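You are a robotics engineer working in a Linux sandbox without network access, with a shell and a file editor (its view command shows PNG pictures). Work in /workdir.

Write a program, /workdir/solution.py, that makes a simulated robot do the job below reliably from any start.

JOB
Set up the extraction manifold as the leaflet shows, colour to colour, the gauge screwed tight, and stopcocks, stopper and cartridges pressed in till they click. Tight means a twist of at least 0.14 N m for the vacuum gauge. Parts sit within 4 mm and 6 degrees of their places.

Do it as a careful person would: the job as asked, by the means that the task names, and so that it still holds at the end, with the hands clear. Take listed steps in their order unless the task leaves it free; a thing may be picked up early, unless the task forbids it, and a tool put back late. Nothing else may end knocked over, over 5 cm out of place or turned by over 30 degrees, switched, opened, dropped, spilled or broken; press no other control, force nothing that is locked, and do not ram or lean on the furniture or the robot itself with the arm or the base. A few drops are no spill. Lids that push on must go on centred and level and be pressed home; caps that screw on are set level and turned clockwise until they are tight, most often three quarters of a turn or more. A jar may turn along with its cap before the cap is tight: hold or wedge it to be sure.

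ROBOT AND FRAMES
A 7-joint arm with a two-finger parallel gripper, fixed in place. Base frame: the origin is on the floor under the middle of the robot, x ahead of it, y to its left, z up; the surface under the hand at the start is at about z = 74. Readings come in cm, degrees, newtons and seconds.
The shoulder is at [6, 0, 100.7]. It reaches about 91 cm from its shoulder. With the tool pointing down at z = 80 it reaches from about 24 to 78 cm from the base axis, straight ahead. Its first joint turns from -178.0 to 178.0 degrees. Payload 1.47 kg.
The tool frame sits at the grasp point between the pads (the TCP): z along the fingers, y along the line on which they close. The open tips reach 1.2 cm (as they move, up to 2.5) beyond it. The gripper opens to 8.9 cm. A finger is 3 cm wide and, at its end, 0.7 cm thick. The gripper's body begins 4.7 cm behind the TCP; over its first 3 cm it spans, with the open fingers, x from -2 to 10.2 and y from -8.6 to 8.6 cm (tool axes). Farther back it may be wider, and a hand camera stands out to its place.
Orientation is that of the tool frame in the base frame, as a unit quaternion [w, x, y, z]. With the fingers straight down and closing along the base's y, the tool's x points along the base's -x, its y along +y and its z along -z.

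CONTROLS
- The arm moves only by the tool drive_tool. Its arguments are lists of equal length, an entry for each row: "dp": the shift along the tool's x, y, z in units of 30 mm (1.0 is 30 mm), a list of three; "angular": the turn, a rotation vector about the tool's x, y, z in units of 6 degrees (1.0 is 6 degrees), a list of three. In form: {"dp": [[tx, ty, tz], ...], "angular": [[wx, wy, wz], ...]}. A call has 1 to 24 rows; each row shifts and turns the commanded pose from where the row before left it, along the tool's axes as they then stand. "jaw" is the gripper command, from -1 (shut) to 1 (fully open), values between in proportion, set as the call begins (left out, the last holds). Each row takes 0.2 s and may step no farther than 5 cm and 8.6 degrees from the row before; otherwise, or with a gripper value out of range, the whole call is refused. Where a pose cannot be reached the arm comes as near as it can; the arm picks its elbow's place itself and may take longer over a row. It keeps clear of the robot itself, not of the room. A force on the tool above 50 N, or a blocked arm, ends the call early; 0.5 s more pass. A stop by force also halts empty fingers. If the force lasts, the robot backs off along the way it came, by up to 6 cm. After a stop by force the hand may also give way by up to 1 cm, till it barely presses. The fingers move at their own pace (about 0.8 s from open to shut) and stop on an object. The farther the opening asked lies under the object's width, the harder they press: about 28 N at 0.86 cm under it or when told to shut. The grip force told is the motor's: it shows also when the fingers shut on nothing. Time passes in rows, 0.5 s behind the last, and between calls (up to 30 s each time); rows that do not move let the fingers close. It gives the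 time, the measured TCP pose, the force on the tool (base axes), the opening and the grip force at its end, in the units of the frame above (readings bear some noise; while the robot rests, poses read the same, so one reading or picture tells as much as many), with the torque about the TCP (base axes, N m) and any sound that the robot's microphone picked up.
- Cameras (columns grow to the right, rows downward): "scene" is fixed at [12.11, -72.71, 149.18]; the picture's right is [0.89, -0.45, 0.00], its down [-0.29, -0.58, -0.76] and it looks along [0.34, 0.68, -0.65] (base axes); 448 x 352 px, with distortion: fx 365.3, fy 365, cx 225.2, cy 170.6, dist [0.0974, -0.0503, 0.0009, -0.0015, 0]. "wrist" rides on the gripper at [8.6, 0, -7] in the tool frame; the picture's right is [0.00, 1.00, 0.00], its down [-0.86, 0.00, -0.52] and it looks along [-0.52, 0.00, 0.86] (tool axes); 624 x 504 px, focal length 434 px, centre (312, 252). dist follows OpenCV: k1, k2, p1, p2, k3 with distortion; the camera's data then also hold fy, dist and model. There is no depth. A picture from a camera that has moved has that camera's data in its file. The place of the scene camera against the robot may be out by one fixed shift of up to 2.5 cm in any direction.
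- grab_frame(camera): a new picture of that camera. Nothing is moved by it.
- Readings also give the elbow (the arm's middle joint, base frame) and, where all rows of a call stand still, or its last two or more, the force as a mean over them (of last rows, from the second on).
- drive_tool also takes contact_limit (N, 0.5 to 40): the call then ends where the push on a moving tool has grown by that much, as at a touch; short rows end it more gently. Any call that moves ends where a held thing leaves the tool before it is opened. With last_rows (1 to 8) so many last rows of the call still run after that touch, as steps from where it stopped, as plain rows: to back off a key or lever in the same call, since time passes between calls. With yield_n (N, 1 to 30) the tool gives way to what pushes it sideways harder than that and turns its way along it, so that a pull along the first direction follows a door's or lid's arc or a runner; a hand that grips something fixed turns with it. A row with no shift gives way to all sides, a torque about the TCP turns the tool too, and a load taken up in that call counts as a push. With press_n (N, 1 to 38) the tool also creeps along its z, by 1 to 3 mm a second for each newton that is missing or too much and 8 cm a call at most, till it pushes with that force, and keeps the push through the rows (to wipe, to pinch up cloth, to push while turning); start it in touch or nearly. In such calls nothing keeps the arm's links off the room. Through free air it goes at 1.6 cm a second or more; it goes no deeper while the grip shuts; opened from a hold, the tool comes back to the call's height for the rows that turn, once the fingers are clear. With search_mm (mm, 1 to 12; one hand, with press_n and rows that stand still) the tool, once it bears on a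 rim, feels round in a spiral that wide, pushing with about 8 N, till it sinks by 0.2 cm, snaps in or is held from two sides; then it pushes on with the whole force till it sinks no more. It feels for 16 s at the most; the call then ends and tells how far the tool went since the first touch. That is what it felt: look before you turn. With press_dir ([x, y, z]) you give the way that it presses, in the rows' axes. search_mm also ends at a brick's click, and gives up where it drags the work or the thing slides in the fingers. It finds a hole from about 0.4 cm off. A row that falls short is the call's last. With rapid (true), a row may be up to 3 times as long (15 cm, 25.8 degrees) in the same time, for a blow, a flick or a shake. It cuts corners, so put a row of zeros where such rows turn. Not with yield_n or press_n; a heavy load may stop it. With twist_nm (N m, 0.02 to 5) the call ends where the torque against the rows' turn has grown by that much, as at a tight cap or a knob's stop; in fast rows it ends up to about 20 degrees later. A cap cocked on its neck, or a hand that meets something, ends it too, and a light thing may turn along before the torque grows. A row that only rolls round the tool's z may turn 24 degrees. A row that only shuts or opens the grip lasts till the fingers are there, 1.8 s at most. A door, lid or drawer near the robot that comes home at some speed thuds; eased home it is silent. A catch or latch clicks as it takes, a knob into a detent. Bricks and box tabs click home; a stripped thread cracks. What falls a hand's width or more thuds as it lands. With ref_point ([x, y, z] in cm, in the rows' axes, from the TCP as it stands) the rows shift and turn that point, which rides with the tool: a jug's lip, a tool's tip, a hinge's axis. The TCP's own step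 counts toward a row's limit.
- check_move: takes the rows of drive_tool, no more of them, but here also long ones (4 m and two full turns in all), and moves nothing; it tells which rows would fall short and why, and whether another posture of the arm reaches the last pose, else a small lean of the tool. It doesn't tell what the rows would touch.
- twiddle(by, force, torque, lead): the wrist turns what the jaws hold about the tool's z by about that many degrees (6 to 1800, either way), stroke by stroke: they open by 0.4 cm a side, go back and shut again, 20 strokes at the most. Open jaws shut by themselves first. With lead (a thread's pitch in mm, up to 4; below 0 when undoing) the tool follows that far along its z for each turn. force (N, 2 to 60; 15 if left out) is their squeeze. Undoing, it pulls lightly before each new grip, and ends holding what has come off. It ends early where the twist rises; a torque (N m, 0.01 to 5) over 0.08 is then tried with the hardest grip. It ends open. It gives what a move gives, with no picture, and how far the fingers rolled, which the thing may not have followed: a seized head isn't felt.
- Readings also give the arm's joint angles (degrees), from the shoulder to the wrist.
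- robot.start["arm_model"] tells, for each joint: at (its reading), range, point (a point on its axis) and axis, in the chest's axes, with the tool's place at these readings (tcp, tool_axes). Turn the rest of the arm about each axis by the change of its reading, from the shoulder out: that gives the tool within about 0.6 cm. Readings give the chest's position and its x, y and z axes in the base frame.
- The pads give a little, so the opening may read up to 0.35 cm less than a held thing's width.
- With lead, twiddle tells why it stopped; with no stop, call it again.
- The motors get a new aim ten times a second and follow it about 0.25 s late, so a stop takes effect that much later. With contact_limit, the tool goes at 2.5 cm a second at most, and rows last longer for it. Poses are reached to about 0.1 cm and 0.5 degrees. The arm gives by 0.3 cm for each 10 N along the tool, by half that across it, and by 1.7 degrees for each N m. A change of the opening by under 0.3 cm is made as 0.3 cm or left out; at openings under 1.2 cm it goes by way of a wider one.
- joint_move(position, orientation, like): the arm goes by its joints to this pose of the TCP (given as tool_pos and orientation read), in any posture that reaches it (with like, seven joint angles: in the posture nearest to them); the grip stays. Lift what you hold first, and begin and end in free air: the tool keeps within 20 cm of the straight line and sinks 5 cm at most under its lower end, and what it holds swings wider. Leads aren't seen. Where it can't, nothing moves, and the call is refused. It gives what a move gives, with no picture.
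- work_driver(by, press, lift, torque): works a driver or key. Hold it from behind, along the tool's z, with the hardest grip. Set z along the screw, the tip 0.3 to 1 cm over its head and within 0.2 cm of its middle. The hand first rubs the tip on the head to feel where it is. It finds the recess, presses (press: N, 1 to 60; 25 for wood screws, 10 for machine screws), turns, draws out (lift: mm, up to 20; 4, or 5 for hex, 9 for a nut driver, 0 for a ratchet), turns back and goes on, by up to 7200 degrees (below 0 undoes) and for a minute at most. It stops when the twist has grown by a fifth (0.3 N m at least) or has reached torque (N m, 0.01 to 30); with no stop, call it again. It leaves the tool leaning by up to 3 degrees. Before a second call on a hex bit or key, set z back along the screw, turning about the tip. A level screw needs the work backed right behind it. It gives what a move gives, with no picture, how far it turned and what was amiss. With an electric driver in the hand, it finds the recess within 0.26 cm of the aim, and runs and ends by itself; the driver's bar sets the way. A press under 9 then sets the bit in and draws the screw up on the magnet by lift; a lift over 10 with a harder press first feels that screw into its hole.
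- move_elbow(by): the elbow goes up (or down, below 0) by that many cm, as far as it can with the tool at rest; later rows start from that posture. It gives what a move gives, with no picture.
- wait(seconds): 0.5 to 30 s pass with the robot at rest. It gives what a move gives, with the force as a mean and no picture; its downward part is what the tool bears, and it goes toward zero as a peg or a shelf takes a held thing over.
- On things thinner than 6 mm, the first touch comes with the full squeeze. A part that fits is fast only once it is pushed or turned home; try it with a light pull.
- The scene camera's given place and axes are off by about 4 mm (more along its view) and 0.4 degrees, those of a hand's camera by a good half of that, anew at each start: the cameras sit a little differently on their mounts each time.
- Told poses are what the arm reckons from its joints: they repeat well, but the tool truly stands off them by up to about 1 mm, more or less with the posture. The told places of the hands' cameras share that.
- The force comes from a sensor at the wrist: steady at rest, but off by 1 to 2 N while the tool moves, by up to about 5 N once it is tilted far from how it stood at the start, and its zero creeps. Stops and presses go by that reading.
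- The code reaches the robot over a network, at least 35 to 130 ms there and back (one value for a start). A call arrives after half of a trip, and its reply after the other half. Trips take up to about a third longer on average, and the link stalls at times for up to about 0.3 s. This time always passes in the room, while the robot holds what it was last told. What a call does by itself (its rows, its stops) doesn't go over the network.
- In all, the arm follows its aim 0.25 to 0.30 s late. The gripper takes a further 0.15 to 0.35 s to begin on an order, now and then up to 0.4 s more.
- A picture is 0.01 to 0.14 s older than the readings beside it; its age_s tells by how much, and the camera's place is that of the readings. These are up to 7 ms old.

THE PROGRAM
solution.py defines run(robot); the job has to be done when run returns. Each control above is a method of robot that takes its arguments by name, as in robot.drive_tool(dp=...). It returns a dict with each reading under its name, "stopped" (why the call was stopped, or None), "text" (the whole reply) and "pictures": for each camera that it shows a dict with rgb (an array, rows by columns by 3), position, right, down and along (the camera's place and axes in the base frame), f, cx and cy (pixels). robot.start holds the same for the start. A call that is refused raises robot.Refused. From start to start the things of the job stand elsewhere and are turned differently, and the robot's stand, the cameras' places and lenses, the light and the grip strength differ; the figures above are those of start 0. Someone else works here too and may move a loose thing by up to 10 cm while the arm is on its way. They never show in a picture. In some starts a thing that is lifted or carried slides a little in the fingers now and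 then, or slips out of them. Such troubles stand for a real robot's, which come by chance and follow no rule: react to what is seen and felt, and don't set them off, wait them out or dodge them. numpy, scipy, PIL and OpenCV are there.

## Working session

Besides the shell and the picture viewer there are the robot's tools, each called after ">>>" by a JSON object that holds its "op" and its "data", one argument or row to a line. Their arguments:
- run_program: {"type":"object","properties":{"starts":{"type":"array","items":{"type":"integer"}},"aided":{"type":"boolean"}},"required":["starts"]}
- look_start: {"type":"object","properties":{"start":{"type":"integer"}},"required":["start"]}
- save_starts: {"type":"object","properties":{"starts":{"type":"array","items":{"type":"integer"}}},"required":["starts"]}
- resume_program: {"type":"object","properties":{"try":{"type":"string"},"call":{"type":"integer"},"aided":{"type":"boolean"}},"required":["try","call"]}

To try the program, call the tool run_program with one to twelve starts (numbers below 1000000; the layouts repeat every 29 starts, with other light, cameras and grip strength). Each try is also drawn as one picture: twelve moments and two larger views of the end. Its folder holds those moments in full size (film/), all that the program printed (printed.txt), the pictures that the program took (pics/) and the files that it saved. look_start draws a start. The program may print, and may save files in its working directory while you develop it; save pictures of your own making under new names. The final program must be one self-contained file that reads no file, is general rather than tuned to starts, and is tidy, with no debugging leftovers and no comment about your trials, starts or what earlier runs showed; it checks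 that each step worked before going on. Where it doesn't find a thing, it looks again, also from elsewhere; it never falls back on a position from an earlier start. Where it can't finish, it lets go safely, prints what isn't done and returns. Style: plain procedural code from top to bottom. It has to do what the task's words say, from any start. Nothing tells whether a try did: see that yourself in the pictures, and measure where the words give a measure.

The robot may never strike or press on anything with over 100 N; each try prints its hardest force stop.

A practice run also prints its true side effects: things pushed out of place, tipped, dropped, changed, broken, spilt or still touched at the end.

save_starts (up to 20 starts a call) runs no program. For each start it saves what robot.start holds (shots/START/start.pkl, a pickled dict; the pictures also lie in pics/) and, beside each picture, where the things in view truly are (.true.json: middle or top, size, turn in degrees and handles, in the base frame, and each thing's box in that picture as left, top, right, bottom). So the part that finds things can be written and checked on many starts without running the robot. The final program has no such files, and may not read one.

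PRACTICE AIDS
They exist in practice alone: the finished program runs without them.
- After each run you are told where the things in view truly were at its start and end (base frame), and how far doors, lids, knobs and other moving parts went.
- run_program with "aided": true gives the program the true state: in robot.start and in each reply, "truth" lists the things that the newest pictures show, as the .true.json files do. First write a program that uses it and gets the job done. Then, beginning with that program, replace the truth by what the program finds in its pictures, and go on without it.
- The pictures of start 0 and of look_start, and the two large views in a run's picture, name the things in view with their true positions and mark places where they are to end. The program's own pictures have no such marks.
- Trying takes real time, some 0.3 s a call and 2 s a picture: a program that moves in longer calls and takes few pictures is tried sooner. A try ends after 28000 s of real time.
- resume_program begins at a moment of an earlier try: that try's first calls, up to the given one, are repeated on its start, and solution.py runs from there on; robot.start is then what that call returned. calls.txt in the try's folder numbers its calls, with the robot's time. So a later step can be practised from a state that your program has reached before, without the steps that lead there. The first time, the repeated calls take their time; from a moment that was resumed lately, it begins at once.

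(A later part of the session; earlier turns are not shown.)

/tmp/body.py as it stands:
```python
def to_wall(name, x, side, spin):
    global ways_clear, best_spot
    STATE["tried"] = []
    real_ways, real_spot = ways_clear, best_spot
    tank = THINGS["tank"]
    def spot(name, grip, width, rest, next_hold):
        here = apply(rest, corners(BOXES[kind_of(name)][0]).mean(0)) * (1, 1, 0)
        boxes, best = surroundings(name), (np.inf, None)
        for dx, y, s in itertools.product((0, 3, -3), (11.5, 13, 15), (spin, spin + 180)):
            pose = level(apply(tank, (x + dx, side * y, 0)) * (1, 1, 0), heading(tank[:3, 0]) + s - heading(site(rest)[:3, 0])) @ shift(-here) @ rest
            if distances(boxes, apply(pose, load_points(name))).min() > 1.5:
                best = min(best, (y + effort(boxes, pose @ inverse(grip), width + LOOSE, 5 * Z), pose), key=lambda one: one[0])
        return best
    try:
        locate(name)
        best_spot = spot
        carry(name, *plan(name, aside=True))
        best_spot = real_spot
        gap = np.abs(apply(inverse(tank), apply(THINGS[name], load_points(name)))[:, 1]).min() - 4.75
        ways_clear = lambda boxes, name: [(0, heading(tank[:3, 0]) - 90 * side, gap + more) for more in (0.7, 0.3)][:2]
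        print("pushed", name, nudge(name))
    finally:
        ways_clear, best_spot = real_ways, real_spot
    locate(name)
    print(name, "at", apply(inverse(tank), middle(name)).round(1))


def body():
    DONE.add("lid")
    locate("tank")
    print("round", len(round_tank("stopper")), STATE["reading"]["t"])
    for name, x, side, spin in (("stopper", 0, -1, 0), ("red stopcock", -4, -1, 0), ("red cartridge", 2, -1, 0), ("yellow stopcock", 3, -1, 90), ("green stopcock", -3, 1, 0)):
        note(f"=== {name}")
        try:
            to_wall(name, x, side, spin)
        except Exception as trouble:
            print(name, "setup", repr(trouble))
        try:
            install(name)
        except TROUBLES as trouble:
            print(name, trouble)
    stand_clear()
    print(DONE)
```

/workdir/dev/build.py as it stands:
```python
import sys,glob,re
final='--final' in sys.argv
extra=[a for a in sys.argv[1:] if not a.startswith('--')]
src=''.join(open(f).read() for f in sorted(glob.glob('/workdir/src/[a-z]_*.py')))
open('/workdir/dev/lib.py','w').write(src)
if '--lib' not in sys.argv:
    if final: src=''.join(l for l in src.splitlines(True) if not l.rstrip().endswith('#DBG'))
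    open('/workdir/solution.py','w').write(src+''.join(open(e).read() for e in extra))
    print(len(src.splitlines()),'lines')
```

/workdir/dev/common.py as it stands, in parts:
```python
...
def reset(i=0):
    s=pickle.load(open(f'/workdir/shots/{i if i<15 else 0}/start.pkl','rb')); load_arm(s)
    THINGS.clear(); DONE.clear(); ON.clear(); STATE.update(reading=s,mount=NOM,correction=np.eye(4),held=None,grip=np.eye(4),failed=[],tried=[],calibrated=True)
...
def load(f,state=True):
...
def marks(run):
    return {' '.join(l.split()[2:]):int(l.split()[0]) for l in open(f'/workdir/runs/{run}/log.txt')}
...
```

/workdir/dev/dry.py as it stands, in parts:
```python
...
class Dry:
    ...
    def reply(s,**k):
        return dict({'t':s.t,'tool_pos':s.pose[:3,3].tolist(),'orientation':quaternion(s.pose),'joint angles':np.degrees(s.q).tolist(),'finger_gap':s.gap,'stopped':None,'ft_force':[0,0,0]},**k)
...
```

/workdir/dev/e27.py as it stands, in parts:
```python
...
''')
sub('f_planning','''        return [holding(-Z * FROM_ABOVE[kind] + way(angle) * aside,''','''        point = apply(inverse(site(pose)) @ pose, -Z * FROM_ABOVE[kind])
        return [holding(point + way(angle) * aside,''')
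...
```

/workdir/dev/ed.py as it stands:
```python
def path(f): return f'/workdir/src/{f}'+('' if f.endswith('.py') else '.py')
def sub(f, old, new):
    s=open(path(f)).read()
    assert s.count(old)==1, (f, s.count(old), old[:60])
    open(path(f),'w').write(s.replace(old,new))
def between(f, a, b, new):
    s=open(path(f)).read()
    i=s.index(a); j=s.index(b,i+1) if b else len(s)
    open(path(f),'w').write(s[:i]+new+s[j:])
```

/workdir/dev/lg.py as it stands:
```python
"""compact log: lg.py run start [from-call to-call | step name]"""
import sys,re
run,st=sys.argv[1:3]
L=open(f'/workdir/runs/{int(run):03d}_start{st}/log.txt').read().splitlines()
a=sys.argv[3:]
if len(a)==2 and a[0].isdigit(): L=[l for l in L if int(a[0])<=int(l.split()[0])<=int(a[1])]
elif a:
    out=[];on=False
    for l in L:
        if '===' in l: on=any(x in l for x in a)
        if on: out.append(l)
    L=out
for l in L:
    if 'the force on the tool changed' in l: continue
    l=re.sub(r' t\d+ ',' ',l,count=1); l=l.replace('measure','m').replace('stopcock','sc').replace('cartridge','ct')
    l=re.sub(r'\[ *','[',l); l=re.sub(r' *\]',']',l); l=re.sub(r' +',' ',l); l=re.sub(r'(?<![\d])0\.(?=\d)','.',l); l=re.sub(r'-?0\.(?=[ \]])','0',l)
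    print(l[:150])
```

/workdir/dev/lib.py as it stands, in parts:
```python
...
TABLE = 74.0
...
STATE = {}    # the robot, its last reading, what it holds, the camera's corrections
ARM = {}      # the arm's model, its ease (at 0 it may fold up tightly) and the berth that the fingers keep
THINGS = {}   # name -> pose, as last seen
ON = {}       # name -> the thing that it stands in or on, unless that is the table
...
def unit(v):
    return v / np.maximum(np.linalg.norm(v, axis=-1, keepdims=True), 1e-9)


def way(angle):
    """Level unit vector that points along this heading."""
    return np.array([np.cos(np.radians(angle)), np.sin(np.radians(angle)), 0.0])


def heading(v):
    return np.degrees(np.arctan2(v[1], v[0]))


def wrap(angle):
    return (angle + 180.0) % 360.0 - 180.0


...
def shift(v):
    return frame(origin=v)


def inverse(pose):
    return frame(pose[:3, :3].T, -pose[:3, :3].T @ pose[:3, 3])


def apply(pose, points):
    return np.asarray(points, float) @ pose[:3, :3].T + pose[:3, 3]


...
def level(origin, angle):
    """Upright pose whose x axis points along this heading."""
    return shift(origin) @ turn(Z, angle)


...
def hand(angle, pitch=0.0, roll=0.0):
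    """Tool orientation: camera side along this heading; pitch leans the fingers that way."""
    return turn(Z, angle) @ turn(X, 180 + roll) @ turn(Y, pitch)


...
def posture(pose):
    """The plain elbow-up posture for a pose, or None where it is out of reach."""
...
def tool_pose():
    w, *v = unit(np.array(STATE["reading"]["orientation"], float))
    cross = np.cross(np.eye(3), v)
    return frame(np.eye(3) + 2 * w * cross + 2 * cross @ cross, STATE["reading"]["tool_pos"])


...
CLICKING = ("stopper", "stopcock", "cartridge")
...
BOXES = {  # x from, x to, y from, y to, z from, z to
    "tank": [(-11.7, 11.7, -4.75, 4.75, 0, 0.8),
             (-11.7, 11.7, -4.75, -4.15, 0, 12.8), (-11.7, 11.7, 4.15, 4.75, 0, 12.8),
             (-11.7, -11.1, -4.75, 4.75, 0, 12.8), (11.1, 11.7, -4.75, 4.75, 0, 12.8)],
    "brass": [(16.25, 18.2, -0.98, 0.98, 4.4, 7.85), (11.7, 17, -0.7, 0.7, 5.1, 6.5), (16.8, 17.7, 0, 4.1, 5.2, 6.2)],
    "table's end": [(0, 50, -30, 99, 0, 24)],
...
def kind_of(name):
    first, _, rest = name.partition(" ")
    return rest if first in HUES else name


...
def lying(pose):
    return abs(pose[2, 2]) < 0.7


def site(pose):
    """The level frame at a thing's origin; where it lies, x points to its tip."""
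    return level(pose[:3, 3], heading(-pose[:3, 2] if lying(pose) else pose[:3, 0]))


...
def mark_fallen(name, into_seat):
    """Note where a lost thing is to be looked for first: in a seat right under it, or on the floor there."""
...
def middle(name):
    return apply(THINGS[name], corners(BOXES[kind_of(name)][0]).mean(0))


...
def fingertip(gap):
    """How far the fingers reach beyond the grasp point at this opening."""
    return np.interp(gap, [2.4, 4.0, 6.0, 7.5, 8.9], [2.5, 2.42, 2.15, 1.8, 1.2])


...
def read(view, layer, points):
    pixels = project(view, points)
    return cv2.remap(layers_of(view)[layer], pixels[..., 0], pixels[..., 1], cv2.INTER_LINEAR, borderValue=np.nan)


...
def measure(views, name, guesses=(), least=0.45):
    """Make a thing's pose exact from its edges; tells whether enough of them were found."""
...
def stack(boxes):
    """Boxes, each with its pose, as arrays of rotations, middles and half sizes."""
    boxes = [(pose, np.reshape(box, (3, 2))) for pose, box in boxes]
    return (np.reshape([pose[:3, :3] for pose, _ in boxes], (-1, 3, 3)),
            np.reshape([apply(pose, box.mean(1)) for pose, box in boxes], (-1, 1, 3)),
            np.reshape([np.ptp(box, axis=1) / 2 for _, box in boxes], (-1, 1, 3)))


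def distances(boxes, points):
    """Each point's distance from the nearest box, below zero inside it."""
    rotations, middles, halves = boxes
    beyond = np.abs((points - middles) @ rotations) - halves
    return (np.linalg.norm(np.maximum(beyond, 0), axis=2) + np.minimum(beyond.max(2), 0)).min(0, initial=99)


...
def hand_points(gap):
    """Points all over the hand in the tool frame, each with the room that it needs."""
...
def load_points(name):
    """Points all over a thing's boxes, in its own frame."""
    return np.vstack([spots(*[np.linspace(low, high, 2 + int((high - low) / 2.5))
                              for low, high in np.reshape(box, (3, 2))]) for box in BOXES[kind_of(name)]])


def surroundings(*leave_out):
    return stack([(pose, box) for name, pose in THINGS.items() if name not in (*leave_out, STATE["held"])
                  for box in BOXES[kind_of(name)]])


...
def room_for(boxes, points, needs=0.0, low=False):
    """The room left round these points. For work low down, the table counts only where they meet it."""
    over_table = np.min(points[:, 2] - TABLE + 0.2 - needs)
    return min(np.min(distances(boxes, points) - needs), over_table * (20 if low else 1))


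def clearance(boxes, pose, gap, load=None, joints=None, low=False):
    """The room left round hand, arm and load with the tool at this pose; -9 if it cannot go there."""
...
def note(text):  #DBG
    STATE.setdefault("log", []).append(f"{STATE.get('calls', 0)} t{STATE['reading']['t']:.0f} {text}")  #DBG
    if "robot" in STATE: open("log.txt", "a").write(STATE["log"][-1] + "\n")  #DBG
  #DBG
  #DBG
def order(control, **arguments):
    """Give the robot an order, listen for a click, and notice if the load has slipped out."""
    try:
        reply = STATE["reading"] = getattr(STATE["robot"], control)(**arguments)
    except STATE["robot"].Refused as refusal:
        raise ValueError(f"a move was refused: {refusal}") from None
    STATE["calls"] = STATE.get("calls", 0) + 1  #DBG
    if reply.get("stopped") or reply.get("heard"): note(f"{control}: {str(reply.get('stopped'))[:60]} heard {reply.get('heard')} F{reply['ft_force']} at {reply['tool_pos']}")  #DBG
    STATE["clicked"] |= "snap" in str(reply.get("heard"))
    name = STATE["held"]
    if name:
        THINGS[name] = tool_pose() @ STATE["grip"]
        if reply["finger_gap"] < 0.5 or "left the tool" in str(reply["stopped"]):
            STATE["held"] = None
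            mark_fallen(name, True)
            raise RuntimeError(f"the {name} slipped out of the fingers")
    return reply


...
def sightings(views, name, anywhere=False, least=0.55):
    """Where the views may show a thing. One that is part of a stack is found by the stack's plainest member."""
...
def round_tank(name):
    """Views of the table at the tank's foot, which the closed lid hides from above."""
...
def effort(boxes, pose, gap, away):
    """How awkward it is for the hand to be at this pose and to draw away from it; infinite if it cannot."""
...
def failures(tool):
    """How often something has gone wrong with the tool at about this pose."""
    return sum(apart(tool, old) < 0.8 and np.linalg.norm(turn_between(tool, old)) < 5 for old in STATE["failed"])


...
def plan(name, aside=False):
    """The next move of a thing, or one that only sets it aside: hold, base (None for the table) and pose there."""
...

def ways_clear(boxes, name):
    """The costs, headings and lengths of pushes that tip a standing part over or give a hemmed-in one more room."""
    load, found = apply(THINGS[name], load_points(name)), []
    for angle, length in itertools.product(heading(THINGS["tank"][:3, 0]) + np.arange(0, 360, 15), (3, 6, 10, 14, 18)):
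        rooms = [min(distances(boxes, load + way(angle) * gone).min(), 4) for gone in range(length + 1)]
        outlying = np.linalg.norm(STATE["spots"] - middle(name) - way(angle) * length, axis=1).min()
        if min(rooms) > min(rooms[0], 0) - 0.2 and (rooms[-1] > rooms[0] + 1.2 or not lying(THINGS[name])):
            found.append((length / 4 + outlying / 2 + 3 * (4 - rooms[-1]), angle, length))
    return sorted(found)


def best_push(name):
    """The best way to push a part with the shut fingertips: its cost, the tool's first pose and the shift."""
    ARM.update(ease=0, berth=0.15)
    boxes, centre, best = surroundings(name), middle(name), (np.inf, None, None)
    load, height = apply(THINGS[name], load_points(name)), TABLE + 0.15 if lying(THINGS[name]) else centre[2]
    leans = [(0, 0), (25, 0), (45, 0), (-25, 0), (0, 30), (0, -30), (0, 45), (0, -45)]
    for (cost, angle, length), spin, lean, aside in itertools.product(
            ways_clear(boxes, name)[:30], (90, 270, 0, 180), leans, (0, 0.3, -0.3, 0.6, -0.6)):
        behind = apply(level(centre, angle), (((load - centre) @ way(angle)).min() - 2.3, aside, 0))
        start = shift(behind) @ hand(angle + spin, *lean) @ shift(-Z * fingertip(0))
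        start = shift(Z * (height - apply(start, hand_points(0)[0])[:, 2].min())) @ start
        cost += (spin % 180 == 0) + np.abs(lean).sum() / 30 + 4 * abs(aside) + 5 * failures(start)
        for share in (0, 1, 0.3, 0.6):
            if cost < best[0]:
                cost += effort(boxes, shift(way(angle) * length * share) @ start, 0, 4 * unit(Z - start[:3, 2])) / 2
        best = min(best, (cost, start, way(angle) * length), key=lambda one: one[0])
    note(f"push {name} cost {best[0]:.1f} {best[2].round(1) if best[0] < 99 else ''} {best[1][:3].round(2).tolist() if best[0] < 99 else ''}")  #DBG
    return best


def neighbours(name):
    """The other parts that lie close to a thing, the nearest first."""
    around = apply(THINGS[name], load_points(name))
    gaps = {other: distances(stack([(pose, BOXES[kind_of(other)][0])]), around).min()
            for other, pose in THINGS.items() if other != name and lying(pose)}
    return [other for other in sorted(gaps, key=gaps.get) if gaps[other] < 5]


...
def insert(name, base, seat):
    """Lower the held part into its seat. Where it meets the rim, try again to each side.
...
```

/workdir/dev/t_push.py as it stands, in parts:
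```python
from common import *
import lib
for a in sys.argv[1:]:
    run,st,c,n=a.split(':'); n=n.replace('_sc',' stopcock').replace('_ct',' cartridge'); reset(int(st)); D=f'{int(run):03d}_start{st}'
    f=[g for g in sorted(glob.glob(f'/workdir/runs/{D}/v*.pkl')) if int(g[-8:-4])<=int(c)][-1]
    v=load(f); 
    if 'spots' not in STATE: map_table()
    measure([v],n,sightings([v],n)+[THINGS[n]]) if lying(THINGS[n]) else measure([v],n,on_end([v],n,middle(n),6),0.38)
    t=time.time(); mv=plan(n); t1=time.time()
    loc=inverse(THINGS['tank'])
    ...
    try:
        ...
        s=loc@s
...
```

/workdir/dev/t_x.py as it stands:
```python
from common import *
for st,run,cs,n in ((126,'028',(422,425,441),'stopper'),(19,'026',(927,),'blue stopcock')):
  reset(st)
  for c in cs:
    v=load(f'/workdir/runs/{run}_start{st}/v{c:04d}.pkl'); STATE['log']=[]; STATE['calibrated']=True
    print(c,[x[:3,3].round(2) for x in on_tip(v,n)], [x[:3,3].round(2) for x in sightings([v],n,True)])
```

```bash
cd /workdir/dev; python lg.py 034 128 | grep "===\|plan\|push\|TROUBLE\|stopped\|seated" | cut -c1-220 | head -60; python - <<'E'
from common import *
reset(128); f=sorted(glob.glob('/workdir/runs/034_start128/v*.pkl'))
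for g in f[::-1]:
    d=pickle.load(open(g,'rb'))
    if d['on'].get('yellow stopcock')=='stopcock stand' and 'green stopcock' not in d['done']: break
load(g); print(g, plan('yellow stopcock') is not None); THINGS.pop('red cartridge'); ON.pop('red cartridge'); print('without the red cartridge:', plan('yellow stopcock') is not None)
E
```

```text
403 === stopper
409 plan stopper -> None cost 26.7 ease 1 berth .15 hold 2.6 w1.2 pitch -20 head -0 seat [24.8 37.6 74.6] 135
429 push stopper cost 7.3 [5.6 5.5 0] [[.7, -.62, .36, 20.81], [-.71, -.61, .35, 35.68], [.0, -.5, -.87, 76.67]]
446 plan stopper -> None cost 20.7 ease 1 berth .15 hold 7.4 w2.7 pitch -20 head 90 seat [16.7 59.3 74.6] -12
467 plan stopper -> lid cost 2.4 ease 1 berth .15 hold 1.6 w1.2 pitch 60 head 0 seat [8.5 0 6.9] 180
500 seated stopper [-.02 -.21 -.05] [0 0 0]
500 === red sc
505 plan red sc -> None cost 25.4 ease 1 berth .15 hold .9 w2.0 pitch 0 head 0 seat [22.4 40.1 74.6] 135
526 push red sc cost 6.2 [5.3 5.3 0] [[-.7, .62, .36, 17.74], [.71, .61, .35, 38.22], [.0, .5, -.87, 76.67]]
543 plan red sc -> None cost 28.2 ease 1 berth .15 hold 12.2 w4.2 pitch 55 head -75 seat [41.1 21.3 74.6] 63
571 plan red sc -> sc stand cost 9.2 ease 1 berth .15 hold 3.7 w1.2 pitch 54 head 0 seat [-8. 0 4.6] -105
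605 seated red sc [-.04 -.07 -.02] [0 0 -3.6]
605 plan red sc -> lid cost .2 ease 1 berth .15 hold .0 w1.2 pitch 0 head 180 seat [-8.5 0 8.] -90
637 seated red sc [.17 -.04 -.01] [0 .2 .8]
637 === red ct
642 plan red ct -> None cost 27.7 ease 1 berth .15 hold 3.6 w1.6 pitch -35 head -0 seat [27.8 34.5 75.1] 134
661 push red ct cost 7.1 [5.9 5.8 0] [[.7, -.62, .36, 21.55], [-.71, -.61, .35, 33.4], [.0, -.5, -.87, 76.67]]
681 plan red ct -> None cost 23.6 ease 1 berth .15 hold 8.5 w7.4 pitch 55 head -90 seat [14.5 58.3 75.] 82
697 TROUBLE red ct: the red ct slipped out of the fingers
705 push red ct cost inf 
705 plan red ct -> red sc cost 4.2 ease 1 berth .15 hold 3.6 w1.6 pitch 52 head 0 seat [0 0 6.6] -15
740 seated red ct [.05 -.32 .03] [.1 0 0]
740 === yellow sc
746 plan yellow sc -> None cost 26.7 ease 1 berth .15 hold 1.3 w2.0 pitch -10 head -0 seat [27.3 37.6 74.6] -135
766 push yellow sc cost 7.0 [5. 4.9 0] [[.7, -.61, .35, 22.28], [-.71, -.61, .35, 32.31], [.0, -.5, -.87, 76.67]]
781 plan yellow sc -> None cost 18.3 ease 1 berth .15 hold 4.5 w2.0 pitch -27 head -0 seat [54.2 3.1 74.6] 96
803 plan yellow sc -> sc stand cost 7.5 ease 1 berth .15 hold 2.3 w1.2 pitch 60 head 0 seat [-8. 0 4.6] -105
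831 seated yellow sc [-.07 -.04 -.03] [0 0 1.7]
831 TROUBLE yellow sc: there is no way to take the yellow sc
839 TROUBLE yellow sc: there is no way to take the yellow sc
847 TROUBLE yellow sc: there is no way to take the yellow sc
855 TROUBLE yellow sc: there is no way to take the yellow sc
863 TROUBLE yellow sc: there is no way to take the yellow sc
871 TROUBLE yellow sc: there is no way to take the yellow sc
879 TROUBLE yellow sc: there is no way to take the yellow sc
887 TROUBLE yellow sc: there is no way to take the yellow sc
895 TROUBLE yellow sc: there is no way to take the yellow sc
903 TROUBLE yellow sc: there is no way to take the yellow sc
903 === green sc
908 plan green sc -> None cost 27.3 ease 1 berth .15 hold 2.8 w2.0 pitch -20 head -0 seat [42.9 56.1 74.6] -45
930 push green sc cost inf 
937 plan green sc -> None cost 16.6 ease 1 berth .15 hold 2.3 w2.1 pitch 0 head 180 seat [54.2 3.1 74.6] 96
958 plan green sc -> sc stand cost 7.6 ease 1 berth .15 hold 2.4 w1.2 pitch 60 head 0 seat [-1.6 0 4.6] -105
988 seated green sc [.07 -.01 -.01] [-.1 0 -1.9]
988 plan green sc -> lid cost 7.2 ease 1 berth .15 hold 4.8 w1.2 pitch 0 head 135 seat [-2.5 0 8.] -90
1018 seated green sc [.07 .03 -.04] [0 .1 3.4]
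/workdir/runs/034_start128/v1007.pkl False
without the red cartridge: True
```

```bash
cd /workdir/dev; python - <<'E'
s=open('/tmp/body.py').read()
s=s.replace("global ways_clear, best_spot","global ways_clear, best_spot, glide")
s=s.replace("real_ways, real_spot = ways_clear, best_spot","real_ways, real_spot, real_glide = ways_clear, best_spot, glide")
s=s.replace("""        ways_clear = lambda boxes, name: [(0, heading(tank[:3, 0]) - 90 * side, gap + more) for more in (0.7, 0.3)][:2]
""","""        ways_clear = lambda boxes, name: [(3 * (1.7 - more), heading(tank[:3, 0]) - 90 * side, gap + more) for more in (1.6, 1.3, 1.0, 0.7, 0.3)]
        glide = lambda goal, step=1.5, **o: real_glide(goal, 0.08 if o.get("contact_limit") == 3 and abs(goal[2, 3] - tool_pose()[2, 3]) < 0.5 else step, **o)
""")
s=s.replace("ways_clear, best_spot = real_ways, real_spot\n    locate","ways_clear, best_spot, glide = real_ways, real_spot, real_glide\n    locate")
s=s.replace("""    print("round", len(round_tank("stopper")), STATE["reading"]["t"])\n""","")
s=s.replace("""("red cartridge", 2, -1, 0), ("yellow stopcock", 3, -1, 90), ("green stopcock", -3, 1, 0))""","""("yellow stopcock", 3, -1, 90), ("red cartridge", 2, -1, 0))""")
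open('/tmp/body.py','w').write(s)
E
python resume.py 30 128 368 /tmp/body.py
```

```text
2102 lines
/workdir/runs/030_start128/v0368.pkl
```

>>> {"op": "resume_program", "data": {
  "try": "030_start128",
  "call": 368
}}

```text
start 128: the program ran to its end; ended at 2290 s after 972 calls; force stops 0; side effects: spe cock yellow on the floor; picture: runs/035_start128/film.png
truly, at the start (base frame, cm): collection rack middle [9.1, 62.6, 79.6], turned -47.0 degrees; manifold lid middle [21.6, 77.8, 77.3], turned 58.0 degrees; red collection tube middle [6.0, 47.4, 79.5], turned -48.0 degrees; yellow collection tube middle [-0.8, 55.0, 79.5], turned -48.0 degrees; green collection tube middle [8.3, 44.9, 79.5], turned -48.0 degrees; blue collection tube middle [1.5, 52.5, 79.5], turned -48.0 degrees; purple collection tube middle [3.8, 49.9, 79.5], turned -48.0 degrees; red stopcock middle [42.7, 22.7, 74.5], turned -51.0 degrees; red extraction cartridge middle [35.0, 30.7, 74.9], turned -88.0 degrees; yellow stopcock middle [39.6, 14.8, 74.5], turned -125.0 degrees; yellow extraction cartridge middle [68.9, 3.4, 74.9], turned -69.0 degrees; green stopcock middle [40.8, 51.5, 74.5], turned -47.0 degrees; green extraction cartridge middle [77.0, 39.9, 74.9], turned -88.0 degrees; blue stopcock middle [56.3, -2.8, 74.5], turned 25.0 degrees; blue extraction cartridge middle [27.7, 23.7, 74.9], turned -43.0 degrees; purple stopcock middle [65.3, 36.3, 74.5], turned 124.0 degrees
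truly, at the end (base frame, cm): collection rack middle [35.1, 45.8, 80.4], turned -46.0 degrees; manifold lid middle [35.1, 45.7, 87.3], turned -45.0 degrees; red stopcock middle [29.0, 51.6, 90.1], turned -45.0 degrees; red extraction cartridge middle [29.1, 51.8, 94.9], turned -2.0 degrees; yellow extraction cartridge middle [68.9, 3.4, 74.9], turned -69.0 degrees; green extraction cartridge middle [77.0, 39.9, 74.9], turned -88.0 degrees; blue stopcock middle [56.3, -2.8, 74.5], turned 25.0 degrees; blue extraction cartridge middle [29.5, 25.1, 74.9], turned 45.0 degrees; purple stopcock middle [65.3, 36.3, 74.5], turned 124.0 degrees; purple extraction cartridge middle [56.9, 38.5, 74.9], turned -74.0 degrees; blanking stopper middle [41.1, 39.7, 89.6], turned 41.0 degrees; vacuum gauge middle [47.2, 33.4, 83.3], turned -81.0 degrees; vacuum tank middle [37.4, 43.4, 80.4], turned -46.0 degrees; collection tube stand middle [3.8, 49.9, 76.0], turned -48.0 degrees; gauge stand middle [46.3, 11.0, 74.9], turned -45.0 degrees
pushed stopper True
stopper at [ -3.1 -13.    0.6]
pushed red stopcock True
red stopcock at [-7.1 -6.4  0.6]
At the red stopcock: the red stopcock slipped out of the fingers.
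pushed yellow stopcock True
yellow stopcock at [ 0.9 -7.7  0.6]
At the yellow stopcock: the fingers did not get a true hold on the yellow stopcock.
At the yellow stopcock: the fingers met something beside the yellow stopcock.
At the yellow stopcock: the hand met something on its way in.
At the yellow stopcock: the yellow stopcock slipped out of the fingers.
The blue cartridge has been moved.
At the yellow stopcock: the fingers did not get a true hold on the yellow stopcock.
At the yellow stopcock: the fingers did not get a true hold on the yellow stopcock.
At the yellow stopcock: the yellow stopcock is not to be found.
yellow stopcock the yellow stopcock could not be put in its place
pushed red cartridge True
red cartridge at [-1.  -6.4  0.9]
At the red cartridge: the red cartridge slipped out of the fingers.
{'red stopcock', 'rack', 'green tube', 'stopper', 'purple tube', 'red tube', 'red cartridge', 'yellow tube', 'lid', 'blue tube', 'gauge'}
```

```bash
cd /workdir/dev; python lg.py 035 128 | grep "===\|plan\|push\|TROUBLE\|stopped\|seated\|gap\|heard" | cut -c1-230 | head -90
```

```text
374 === stopper
378 plan stopper -> None cost 26.7 ease 1 berth .15 hold 2.6 w1.2 pitch -20 head -0 seat [24.8 37.6 74.6] 135
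387 gap 1.23 for 1.2
403 push stopper cost 7.9 [6.9 6.8 0] [[.5, .7, .5, 20.09], [.5, -.71, .5, 34.97], [.71, .0, -.71, 77.05]]
420 plan stopper -> lid cost 5.0 ease 1 berth .15 hold 4.1 w1.2 pitch 60 head 0 seat [8.5 0 6.9] 180
432 gap 1.23 for 1.2
451 drive_tool: None heard snap F[-1.7, -.6, 23.9] at [42.79, 40.86, 91.74]
456 seated stopper [0 -.3 -.04] [0 0 0]
456 === red sc
462 plan red sc -> None cost 25.4 ease 1 berth .15 hold .9 w2.0 pitch 0 head 0 seat [22.5 40.1 74.6] 135
472 gap 2.04 for 2.05
483 push red sc cost 6.8 [6.3 6.2 0] [[-.7, .62, .36, 17.83], [.71, .61, .35, 38.19], [.0, .5, -.87, 76.67]]
503 plan red sc -> None cost 26.8 ease 1 berth .15 hold 10.6 w3.8 pitch 55 head -90 seat [52.5 3.9 74.6] 36
516 gap 3.76 for 3.8000000000000003
531 plan red sc -> sc stand cost 8.2 ease 1 berth .15 hold 3.0 w1.2 pitch 60 head 0 seat [-8. 0 4.6] -105
542 gap 1.16 for 1.2
546 joint_move: the held thing left the tool; the commanded pose is now the heard None F[-.3, .1, -.4] at [61.8, -4.27, 82.67]
546 TROUBLE red sc: the red sc slipped out of the fingers
555 plan red sc -> sc stand cost 13.1 ease 1 berth .15 hold 7.4 w1.2 pitch 54 head 0 seat [-8. 0 4.6] -105
565 gap 1.2 for 1.2
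588 seated red sc [.02 .08 -.02] [.1 0 -6.1]
588 plan red sc -> lid cost .2 ease 1 berth .15 hold .0 w1.2 pitch 0 head 180 seat [-8.5 0 8.] -90
596 gap 1.23 for 1.2
614 drive_tool: None heard snap F[-.5, -2.0, 16.5] at [29.22, 51.62, 93.84]
619 seated red sc [.21 -.04 -.01] [0 .2 -.2]
619 === yellow sc
625 plan yellow sc -> None cost 26.7 ease 1 berth .15 hold 1.3 w2.0 pitch -10 head -0 seat [27.3 37.7 74.6] -136
634 gap 2.04 for 2.05
645 push yellow sc cost 7.4 [5.7 5.6 0] [[.7, -.62, .36, 22.11], [-.71, -.61, .35, 32.43], [.0, -.5, -.87, 76.67]]
667 plan yellow sc -> None cost 26.0 ease 1 berth .15 hold 8.7 w2.1 pitch 55 head -180 seat [53.3 6.2 74.6] 69
677 drive_tool: stopped in row 1: the held thing left the tool; the commande heard None F[-.7, -.6, -.1] at [27.86, 39.91, 76.81]
677 gap .0 for 2.0500000000000003
678 TROUBLE yellow sc: the fingers did not get a true hold on the yellow sc
689 plan yellow sc -> None cost 26.1 ease 0 berth -.25 hold 12.2 w3.8 pitch -35 head 90 seat [40.4 18.1 74.6] -35
697 TROUBLE yellow sc: the fingers met something beside the yellow sc
708 plan yellow sc -> None cost 27.3 ease 0 berth -.25 hold 13.6 w4.2 pitch -35 head 75 seat [38.1 18.3 74.6] 61
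712 TROUBLE yellow sc: the hand met something on its way in
721 push yellow sc cost inf 
721 plan yellow sc -> None cost 28.7 ease 0 berth -.25 hold 13.8 w4.2 pitch 55 head -105 seat [38. 15.4 74.6] 57
734 drive_tool: stopped in row 1: the held thing left the tool; the commande heard None F[-.4, -.8, .1] at [31.43, 38.33, 76.8]
734 gap 2.0 for 4.201097182358627
740 joint_move: the held thing left the tool; the commanded pose is now the heard thud F[-.4, -2.1, -1.0] at [27.9, 23.84, 82.86]
740 TROUBLE yellow sc: the yellow sc slipped out of the fingers
893 plan yellow sc -> None cost 18.4 ease 1 berth .15 hold 1.5 w1.2 pitch -10 head 180 seat [54.2 3.1 74.6] 96
908 gap .0 for 1.2000000000000004
909 TROUBLE yellow sc: the fingers did not get a true hold on the yellow sc
917 plan yellow sc -> None cost 18.6 ease 1 berth .15 hold 1.7 w1.2 pitch 0 head 0 seat [53.3 6.2 74.6] 69
932 gap .0 for 1.2
933 TROUBLE yellow sc: the fingers did not get a true hold on the yellow sc
1058 plan yellow sc -> None cost 18.4 ease 1 berth .15 hold 1.6 w1.2 pitch -10 head 180 seat [54.2 3.1 74.6] 96
1194 TROUBLE yellow sc: the yellow sc is not to be found
1194 === red ct
1197 plan red ct -> None cost 27.7 ease 1 berth .15 hold 3.6 w1.6 pitch -35 head -0 seat [27.8 34.4 75.1] 135
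1207 gap 1.56 for 1.56
1218 push red ct cost 7.6 [6.1 6.1 0] [[.71, -.61, .35, 22.08], [-.71, -.61, .35, 33.93], [.0, -.5, -.87, 76.67]]
1243 push red ct cost inf 
1243 plan red ct -> None cost 24.8 ease 1 berth .15 hold 9.6 w7.4 pitch 55 head -90 seat [14.5 58.3 75.] 82
1257 drive_tool: stopped in row 1: the held thing left the tool; the commande heard None F[-4.2, -7.2, 6.1] at [28.97, 40.77, 76.78]
1257 gap 5.16 for 7.4
1258 drive_tool: stopped in row 2: the held thing left the tool; the commande heard None F[-.8, -2.5, .2] at [28.98, 40.79, 77.48]
1258 TROUBLE red ct: the red ct slipped out of the fingers
1263 drive_tool: None heard thud F[-.3, -.6, -.1] at [32.69, 41.53, 103.89]
1276 plan red ct -> None cost 17.0 ease 1 berth .15 hold 4.0 w1.6 pitch -10 head 180 seat [20.5 63. 75.1] -16
1286 gap 1.52 for 1.5600000000000005
1296 plan red ct -> red sc cost 2.0 ease 1 berth .15 hold 1.5 w1.6 pitch 60 head 0 seat [0 0 6.6] -30
1308 gap 1.44 for 1.56
1326 drive_tool: None heard snap F[.4, -1.4, 6.3] at [28.53, 53.49, 97.23]
1331 seated red ct [.13 -.15 .04] [.1 .1 0]
```

```bash
cd /workdir/dev; grep -H "drive_tool: None heard thud" /workdir/runs/0[23]*/log.txt | sed 's/.workdir.runs.//; s/.log.txt//' | cut -c1-140; echo; grep -H -A1 "left the tool" /workdir/runs/0[23]*/log.txt | grep " gap " | sed 's/.workdir.runs.//; s/.log.txt//' | cut -c1-100; cat > /tmp/t.py <<'E'
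from common import *
for c,n in ((721,'yellow stopcock'),(1243,'red cartridge')):
    reset(128); f=[g for g in sorted(glob.glob(f'/workdir/runs/035_start128/v*.pkl')) if int(g[-8:-4])<=c][-1]
    v=load(f); measure([v],n,sightings([v],n)+[THINGS[n]])
    loc=inverse(THINGS['tank']); print(apply(loc,middle(n)).round(1),(loc@site(THINGS[n]))[:3,0].round(2))
    W=ways_clear(surroundings(n),n); print(len(W),[(round(c,1),round(wrap(a-heading(THINGS['tank'][:3,0]))),l) for c,a,l in W if abs(wrap(a-heading(THINGS['tank'][:3,0])+90))>70], W[29][0])
E
cp /tmp/t.py t_x.py; python t_x.py
```

```text
021_start7:933 t1677 drive_tool: None heard thud F[1.8, -0.9, 0.6] at [52.97, 21.55, 97.08]
021_start7:934 t1680 drive_tool: None heard thud, thud F[1.9, -0.9, 0.6] at [52.9, 21.55, 102.03]
021_start9:811 t1426 drive_tool: None heard thud F[1.7, 0.5, -1.5] at [40.64, 4.99, 90.34]
031_start120:818 t1393 drive_tool: None heard thud F[-0.7, 1.0, -0.3] at [46.7, 10.1, 99.1]
031_start122:1680 t2632 drive_tool: None heard thud F[-1.0, 0.5, -0.3] at [32.59, 40.4, 97.57]
035_start128:1263 t2146 drive_tool: None heard thud F[-0.3, -0.6, -0.1] at [32.69, 41.53, 103.89]

025_start16-845 t1516 gap 0.0 for 2.05
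033_start118-473 t787 gap 0.0 for 2.7
035_start128-677 t1262 gap 0.0 for 2.0500000000000003
035_start128-734 t1403 gap 2.0 for 4.201097182358627
035_start128-1257 t2133 gap 5.16 for 7.4
[ 2.5 -6.2  0.6] [-0.97 -0.23  0.  ]
36 [(np.float64(5.0), -165, 14), (np.float64(5.4), -165, 18), (np.float64(6.8), 0, 14), (np.float64(7.0), -165, 10), (np.float64(9.4), 0, 18), (np.float64(9.5), -165, 6), (np.float64(11.0), -180, 18)] 9.246976645066672
[-0.9 -6.5  0.9] [-1.    0.02  0.  ]
43 [(np.float64(4.2), -15, 14), (np.float64(4.3), -165, 14), (np.float64(4.9), -15, 18), (np.float64(5.0), -165, 10), (np.float64(5.1), -165, 18), (np.float64(5.3), -15, 10), (np.float64(6.8), -180, 18), (np.float64(7.3), -165, 6), (np.float64(7.4), -15, 6)] 5.261257765603347
```

```bash
cd /workdir/dev; cat > t_x.py <<'E'
from common import *
for c,n in ((721,'yellow stopcock'),(1243,'red cartridge')):
    reset(128); f=[g for g in sorted(glob.glob(f'/workdir/runs/035_start128/v*.pkl')) if int(g[-8:-4])<=c][-1]
    v=load(f); measure([v],n,sightings([v],n)+[THINGS[n]])
    ARM.update(ease=0,berth=.15); boxes=surroundings(n); centre=middle(n); load_=apply(THINGS[n],load_points(n)); h=heading(THINGS['tank'][:3,0])
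    print(n,{k:apply(inverse(THINGS['tank']),middle(k)).round(0).tolist() for k in THINGS if np.linalg.norm(middle(k)-centre)<25 and k not in ON})
    for a in (0,180):
      for spin,lean in [(s,l) for s in (0,180) for l in ((0,45),(0,-45),(0,30),(0,-30))]+[(s,l) for s in (90,270) for l in ((45,0),(55,0))]:
        angle=h+a
        behind = apply(level(centre, angle), (((load_ - centre) @ way(angle)).min() - 2.3, 0, 0))
        start = shift(behind) @ hand(angle + spin, *lean) @ shift(-Z * fingertip(0))
        start = shift(Z * (TABLE+.15 - apply(start, hand_points(0)[0])[:, 2].min())) @ start
        if (inverse(THINGS['tank'])@start)[1,2]<0: continue
        p,nd=hand_points(0)
        print(a,spin,lean,[(round(room_for(boxes,apply(shift(way(angle)*g)@start,p),nd,True),2),posture(shift(way(angle)*g)@start) is not None,round(clearance(boxes,shift(way(angle)*g)@start,0,low=True),1)) for g in (0,7,14)])
E
python t_x.py | sed 's/np.float64//g'
```

```text
yellow stopcock {'tank': [0.0, 0.0, 0.0], 'red cartridge': [10.0, -11.0, 1.0], 'blue cartridge': [10.0, -21.0, 1.0], 'purple cartridge': [20.0, 10.0, 1.0], 'yellow stopcock': [3.0, -6.0, 1.0], 'green stopcock': [-0.0, 8.0, 1.0]}
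0 0 (0, 45) [((0.84), True, (0.8)), ((0.17), True, (0.2)), ((-0.46), True, (-0.5))]
0 0 (0, 30) [((-0.42), True, (-0.4)), ((-0.42), True, (-0.4)), ((-0.42), True, (-0.4))]
0 180 (0, -45) [((0.84), True, (0.8)), ((0.17), True, (0.2)), ((-0.46), True, (-0.5))]
0 180 (0, -30) [((-0.42), True, (-0.4)), ((-0.42), True, (-0.4)), ((-0.42), True, (-0.4))]
0 90 (45, 0) [((0.2), True, (0.2)), ((0.2), True, (0.2)), ((0.2), True, (0.2))]
0 90 (55, 0) [((0.41), True, (0.4)), ((0.27), True, (0.3)), ((0.03), True, (0.0))]
180 0 (0, -45) [((-0.42), True, (-0.4)), ((0.84), True, (0.8)), ((0.84), True, (0.8))]
180 0 (0, -30) [((-0.42), True, (-0.4)), ((-0.42), True, (-0.4)), ((-0.43), True, (-0.4))]
180 180 (0, 45) [((-0.42), True, (-0.4)), ((0.84), True, (0.8)), ((0.84), True, (0.8))]
180 180 (0, 30) [((-0.42), True, (-0.4)), ((-0.42), True, (-0.4)), ((-0.43), True, (-0.4))]
180 270 (45, 0) [((-0.33), True, (-0.3)), ((0.2), True, (0.2)), ((0.2), True, (0.2))]
180 270 (55, 0) [((-0.34), True, (-0.3)), ((0.41), True, (0.4)), ((0.41), True, (0.4))]
red cartridge {'tank': [0.0, 0.0, 0.0], 'red cartridge': [-1.0, -6.0, 1.0], 'blue cartridge': [11.0, -18.0, 1.0], 'yellow stopcock': [14.0, -0.0, 15.0], 'green stopcock': [-0.0, 8.0, 1.0]}
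0 0 (0, 45) [((1.07), True, (1.1)), ((1.07), True, (1.1)), ((0.6), True, (0.6))]
0 0 (0, 30) [((-0.21), True, (-0.2)), ((-0.21), True, (-0.2)), ((-0.21), True, (-0.2))]
0 180 (0, -45) [((1.07), True, (1.1)), ((1.07), True, (1.1)), ((0.7), True, (0.7))]
0 180 (0, -30) [((-0.21), True, (-0.2)), ((-0.21), True, (-0.2)), ((-0.21), True, (-0.2))]
0 90 (45, 0) [((0.43), True, (0.4)), ((0.43), True, (0.4)), ((0.43), True, (0.4))]
0 90 (55, 0) [((0.64), True, (0.6)), ((0.64), True, (0.6)), ((0.64), True, (0.6))]
180 0 (0, -45) [((0.41), True, (0.4)), ((1.07), True, (1.1)), ((1.07), True, (1.1))]
180 0 (0, -30) [((-0.21), True, (-0.2)), ((-0.21), True, (-0.2)), ((-0.22), True, (-0.2))]
180 180 (0, 45) [((0.41), True, (0.4)), ((1.07), True, (1.1)), ((1.07), True, (1.1))]
180 180 (0, 30) [((-0.21), True, (-0.2)), ((-0.21), True, (-0.2)), ((-0.22), True, (-0.2))]
180 270 (45, 0) [((0.43), True, (0.4)), ((0.43), True, (0.4)), ((0.43), True, (0.4))]
180 270 (55, 0) [((0.64), True, (0.6)), ((0.64), True, (0.6)), ((0.64), True, (0.6))]
```

```bash
cd /workdir; python - <<'E'
import sys; sys.path.insert(0,'dev')
from ed import *
between('f_planning','def ways_clear(boxes, name):','def neighbours','''def ways_clear(boxes, name):
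    """The pushes that tip a standing part over or give a hemmed-in one more room: cost, start and length."""
    load, centre, found = apply(THINGS[name], load_points(name)), middle(name), []
    for angle, length in itertools.product(heading(THINGS["tank"][:3, 0]) + np.arange(0, 360, 15), (3, 6, 10, 14, 18)):
        behind = level(centre, angle) @ shift(X * (((load - centre) @ way(angle)).min() - 2.3))
        rooms = [min(distances(boxes, load + way(angle) * gone).min(), 4) for gone in range(length + 1)]
        outlying = np.linalg.norm(STATE["spots"] - centre - way(angle) * length, axis=1).min()
        if (min(rooms) > min(rooms[0], 0) - 0.2 and distances(boxes, behind[None, :3, 3])[0] > 0.4
                and (rooms[-1] > rooms[0] + 1.2 or not lying(THINGS[name]))):
            found.append((length / 4 + outlying / 2 + 3 * (4 - rooms[-1]), behind, length))
    return sorted(found, key=lambda one: one[0])


def best_push(name):
    """The best way to push a part with the shut fingertips: its cost, the tool's first pose and the shift."""
    ARM.update(ease=0, berth=0.15)
    boxes, best = surroundings(name), (np.inf, None, None)
    height, points = TABLE + 0.15 if lying(THINGS[name]) else middle(name)[2], hand_points(0)[0]
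    leans = [(0, 0), (25, 0), (50, 0), (-25, 0), (0, 30), (0, -30), (0, 45), (0, -45)]
    for (cost, behind, length), spin, lean, aside in itertools.product(
            ways_clear(boxes, name)[:50], (90, 270, 0, 180), leans, (0, 0.3, -0.3, 0.6, -0.6)):
        start, push = behind @ shift(Y * aside) @ hand(spin, *lean) @ shift(-Z * fingertip(0)), behind[:3, 0] * length
        start = shift(Z * (height - apply(start, points)[:, 2].min())) @ start
        cost += np.abs(lean).sum() / 30 + 4 * abs(aside) + 5 * failures(start)
        for share in (0, 1, 0.3, 0.6):
            if cost < best[0]:
                cost += effort(boxes, shift(push * share) @ start, 0, 4 * unit(Z - start[:3, 2])) / 2
        best = min(best, (cost, start, push), key=lambda one: one[0])
    note(f"push {name} cost {best[0]:.1f} {best[2].round(1) if best[0] < 99 else ''} {best[1][:3].round(2).tolist() if best[0] < 99 else ''}")  #DBG
    return best


''')
sub('d_motion','''        if reply["finger_gap"] < 0.5 or "left the tool" in str(reply["stopped"]):
            STATE["held"] = None
            mark_fallen(name, True)
            raise RuntimeError(f"the {name} slipped out of the fingers")
''','''        if reply["finger_gap"] < 0.5:
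            STATE["held"] = None
            mark_fallen(name, True)
            raise RuntimeError(f"the {name} slipped out of the fingers")
        if "left the tool" in str(reply["stopped"]):    # if it is truly gone, the fingers will now close
            order("wait", seconds=1.0)
            raise RuntimeError(f"the {name} has shifted in the fingers")
''')
E
cd dev; python t_push.py 35:128:503:red_sc 35:128:667:yellow_sc 35:128:721:yellow_sc 35:128:1243:red_ct 34:128:543:red_sc 34:128:681:red_ct 31:117:706:yellow_sc 33:118:460:stopper 33:118:486:stopper 33:118:1336:blue_sc 33:120:816:green_sc 33:119:942:green_sc 33:119:1637:blue_ct
```

```text
35:128:503:red_sc at [-7.1 -6.4  0.6] lying True plan 10.6 4s nb []  12.5 start [-2.9 -8.3  3. ] x [0.   0.64 0.77] z [ 0.    0.77 -0.64] push [-10.   0.   0.] 7s
35:128:667:yellow_sc at [ 1.  -7.7  0.6] lying True plan 8.7 7s nb ['red cartridge']  10.5 start [ 5.6 -8.4  3. ] x [-0.17  0.62  0.77] z [-0.2   0.74 -0.64] push [-9.7 -2.6  0. ] 6s
35:128:721:yellow_sc at [ 2.5 -6.2  0.6] lying True plan 13.8 12s nb ['red cartridge'] none 4s
35:128:1243:red_ct at [-0.9 -6.5  0.9] lying True plan 9.6 9s nb []  14.8 start [ 5.1 -8.4  3. ] x [0.   0.64 0.77] z [ 0.    0.77 -0.64] push [-18.   0.   0.] 2s
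34:128:543:red_sc at [-6.9 -7.   0.6] lying True plan 12.2 10s nb []  10.8 start [-2.6 -8.9  3. ] x [-0.    0.64  0.77] z [ 0.    0.77 -0.64] push [-10.  -0.   0.] 16s
34:128:681:red_ct at [-1.  -7.6  0.9] lying True plan 8.5 8s nb []  11.5 start [ 5.5 -8.2  3. ] x [-0.17  0.62  0.77] z [-0.2   0.74 -0.64] push [-9.7 -2.6  0. ] 9s
31:117:706:yellow_sc at [6.5 7.5 0.6] lying True plan 8.6 8s nb ['blue stopcock'] none 3s
33:118:460:stopper at [ 9.  -7.1  0.6] lying True plan 9.5 7s nb []  9.8  start [ 5.3 -9.   3. ] x [-0.    0.64  0.77] z [ 0.    0.77 -0.64] push [10. -0.  0.] 13s
33:118:486:stopper at [ 9.6 -5.4  0.6] lying True plan 11.3 11s nb []  14.6 start [ 5.9 -7.5  2.4] x [ 1. -0.  0.] z [-0.    0.71 -0.71] push [10. -0.  0.] 5s
33:118:1336:blue_sc at [ 4.7 -6.1  0.6] lying True plan 14.0 12s nb ['stopper']  13.8 start [ 0.4 -8.3  3. ] x [-0.    0.64  0.77] z [ 0.    0.77 -0.64] push [14.  0.  0.] 3s
33:120:816:green_sc at [-2.5  6.9  0.6] lying True plan 7.4 8s nb [] none 2s
33:119:942:green_sc at [-2.9 -8.8  1.9] lying False plan None 0s nb []  7.2  start [-6.9 -8.5  4.2] x [-0.87  0.5   0.  ] z [ 0.35  0.61 -0.71] push [ 2.6 -1.5  0. ] 20s
33:119:1637:blue_ct at [-6.7 -5.6  0.9] lying True plan None 6s nb [] none 2s
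```

```bash
cd /workdir/dev; cat > t_x.py <<'E'
from common import *
seen={}
for D in sorted(glob.glob('/workdir/runs/02[4-8]_start*')+glob.glob('/workdir/runs/030_start*')):
    st=int(D.split('start')[1]); 
    if st%29 in seen or not os.path.exists(D+'/log.txt'): continue
    m=marks(os.path.basename(D)).get('=== stopper')
    if not m: continue
    f=[g for g in sorted(glob.glob(D+'/v*.pkl')) if int(g[-8:-4])<=m][-1]
    d=pickle.load(open(f,'rb')); T=d['things']; STATE['held']=None
    b=stack([(T['tank'],x) for x in BOXES['tank']])
    g=sorted((round(float(distances(b,apply(T[n],load_points(n))).min()),1),n) for n in T if kind_of(n) in CLICKING and n not in d['on'])
    seen[st%29]=g[:2]
for k in sorted(seen): print(k,seen[k])
E
python t_x.py
```

```text
0 [(3.2, 'blue cartridge'), (3.2, 'purple cartridge')]
1 [(1.9, 'yellow stopcock'), (2.5, 'blue stopcock')]
2 [(2.2, 'stopper'), (2.6, 'purple stopcock')]
3 [(2.3, 'blue cartridge'), (6.1, 'red stopcock')]
4 [(7.3, 'purple cartridge'), (9.6, 'green stopcock')]
5 [(6.7, 'red stopcock'), (7.3, 'blue cartridge')]
6 [(3.0, 'blue cartridge'), (7.7, 'yellow stopcock')]
7 [(6.5, 'purple cartridge'), (7.8, 'red stopcock')]
8 [(1.1, 'purple cartridge'), (8.0, 'yellow stopcock')]
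9 [(5.7, 'green stopcock'), (8.4, 'purple cartridge')]
10 [(4.1, 'green stopcock'), (5.7, 'purple cartridge')]
11 [(3.7, 'blue cartridge'), (8.3, 'red stopcock')]
12 [(1.1, 'green stopcock'), (2.8, 'red cartridge')]
13 [(4.5, 'red stopcock'), (7.4, 'blue cartridge')]
14 [(2.8, 'red stopcock'), (3.0, 'purple cartridge')]
15 [(5.9, 'blue cartridge'), (7.3, 'stopper')]
16 [(3.2, 'yellow cartridge'), (8.7, 'purple stopcock')]
17 [(5.7, 'blue cartridge'), (7.0, 'green cartridge')]
18 [(2.9, 'green stopcock'), (4.1, 'yellow stopcock')]
19 [(3.7, 'blue cartridge'), (4.9, 'purple stopcock')]
20 [(2.3, 'yellow cartridge'), (3.3, 'green cartridge')]
21 [(6.0, 'blue cartridge'), (6.8, 'purple cartridge')]
22 [(4.3, 'blue cartridge'), (4.9, 'red stopcock')]
23 [(9.0, 'blue cartridge'), (9.2, 'green cartridge')]
24 [(3.3, 'red stopcock'), (7.3, 'red cartridge')]
25 [(1.1, 'green cartridge'), (2.9, 'yellow cartridge')]
```

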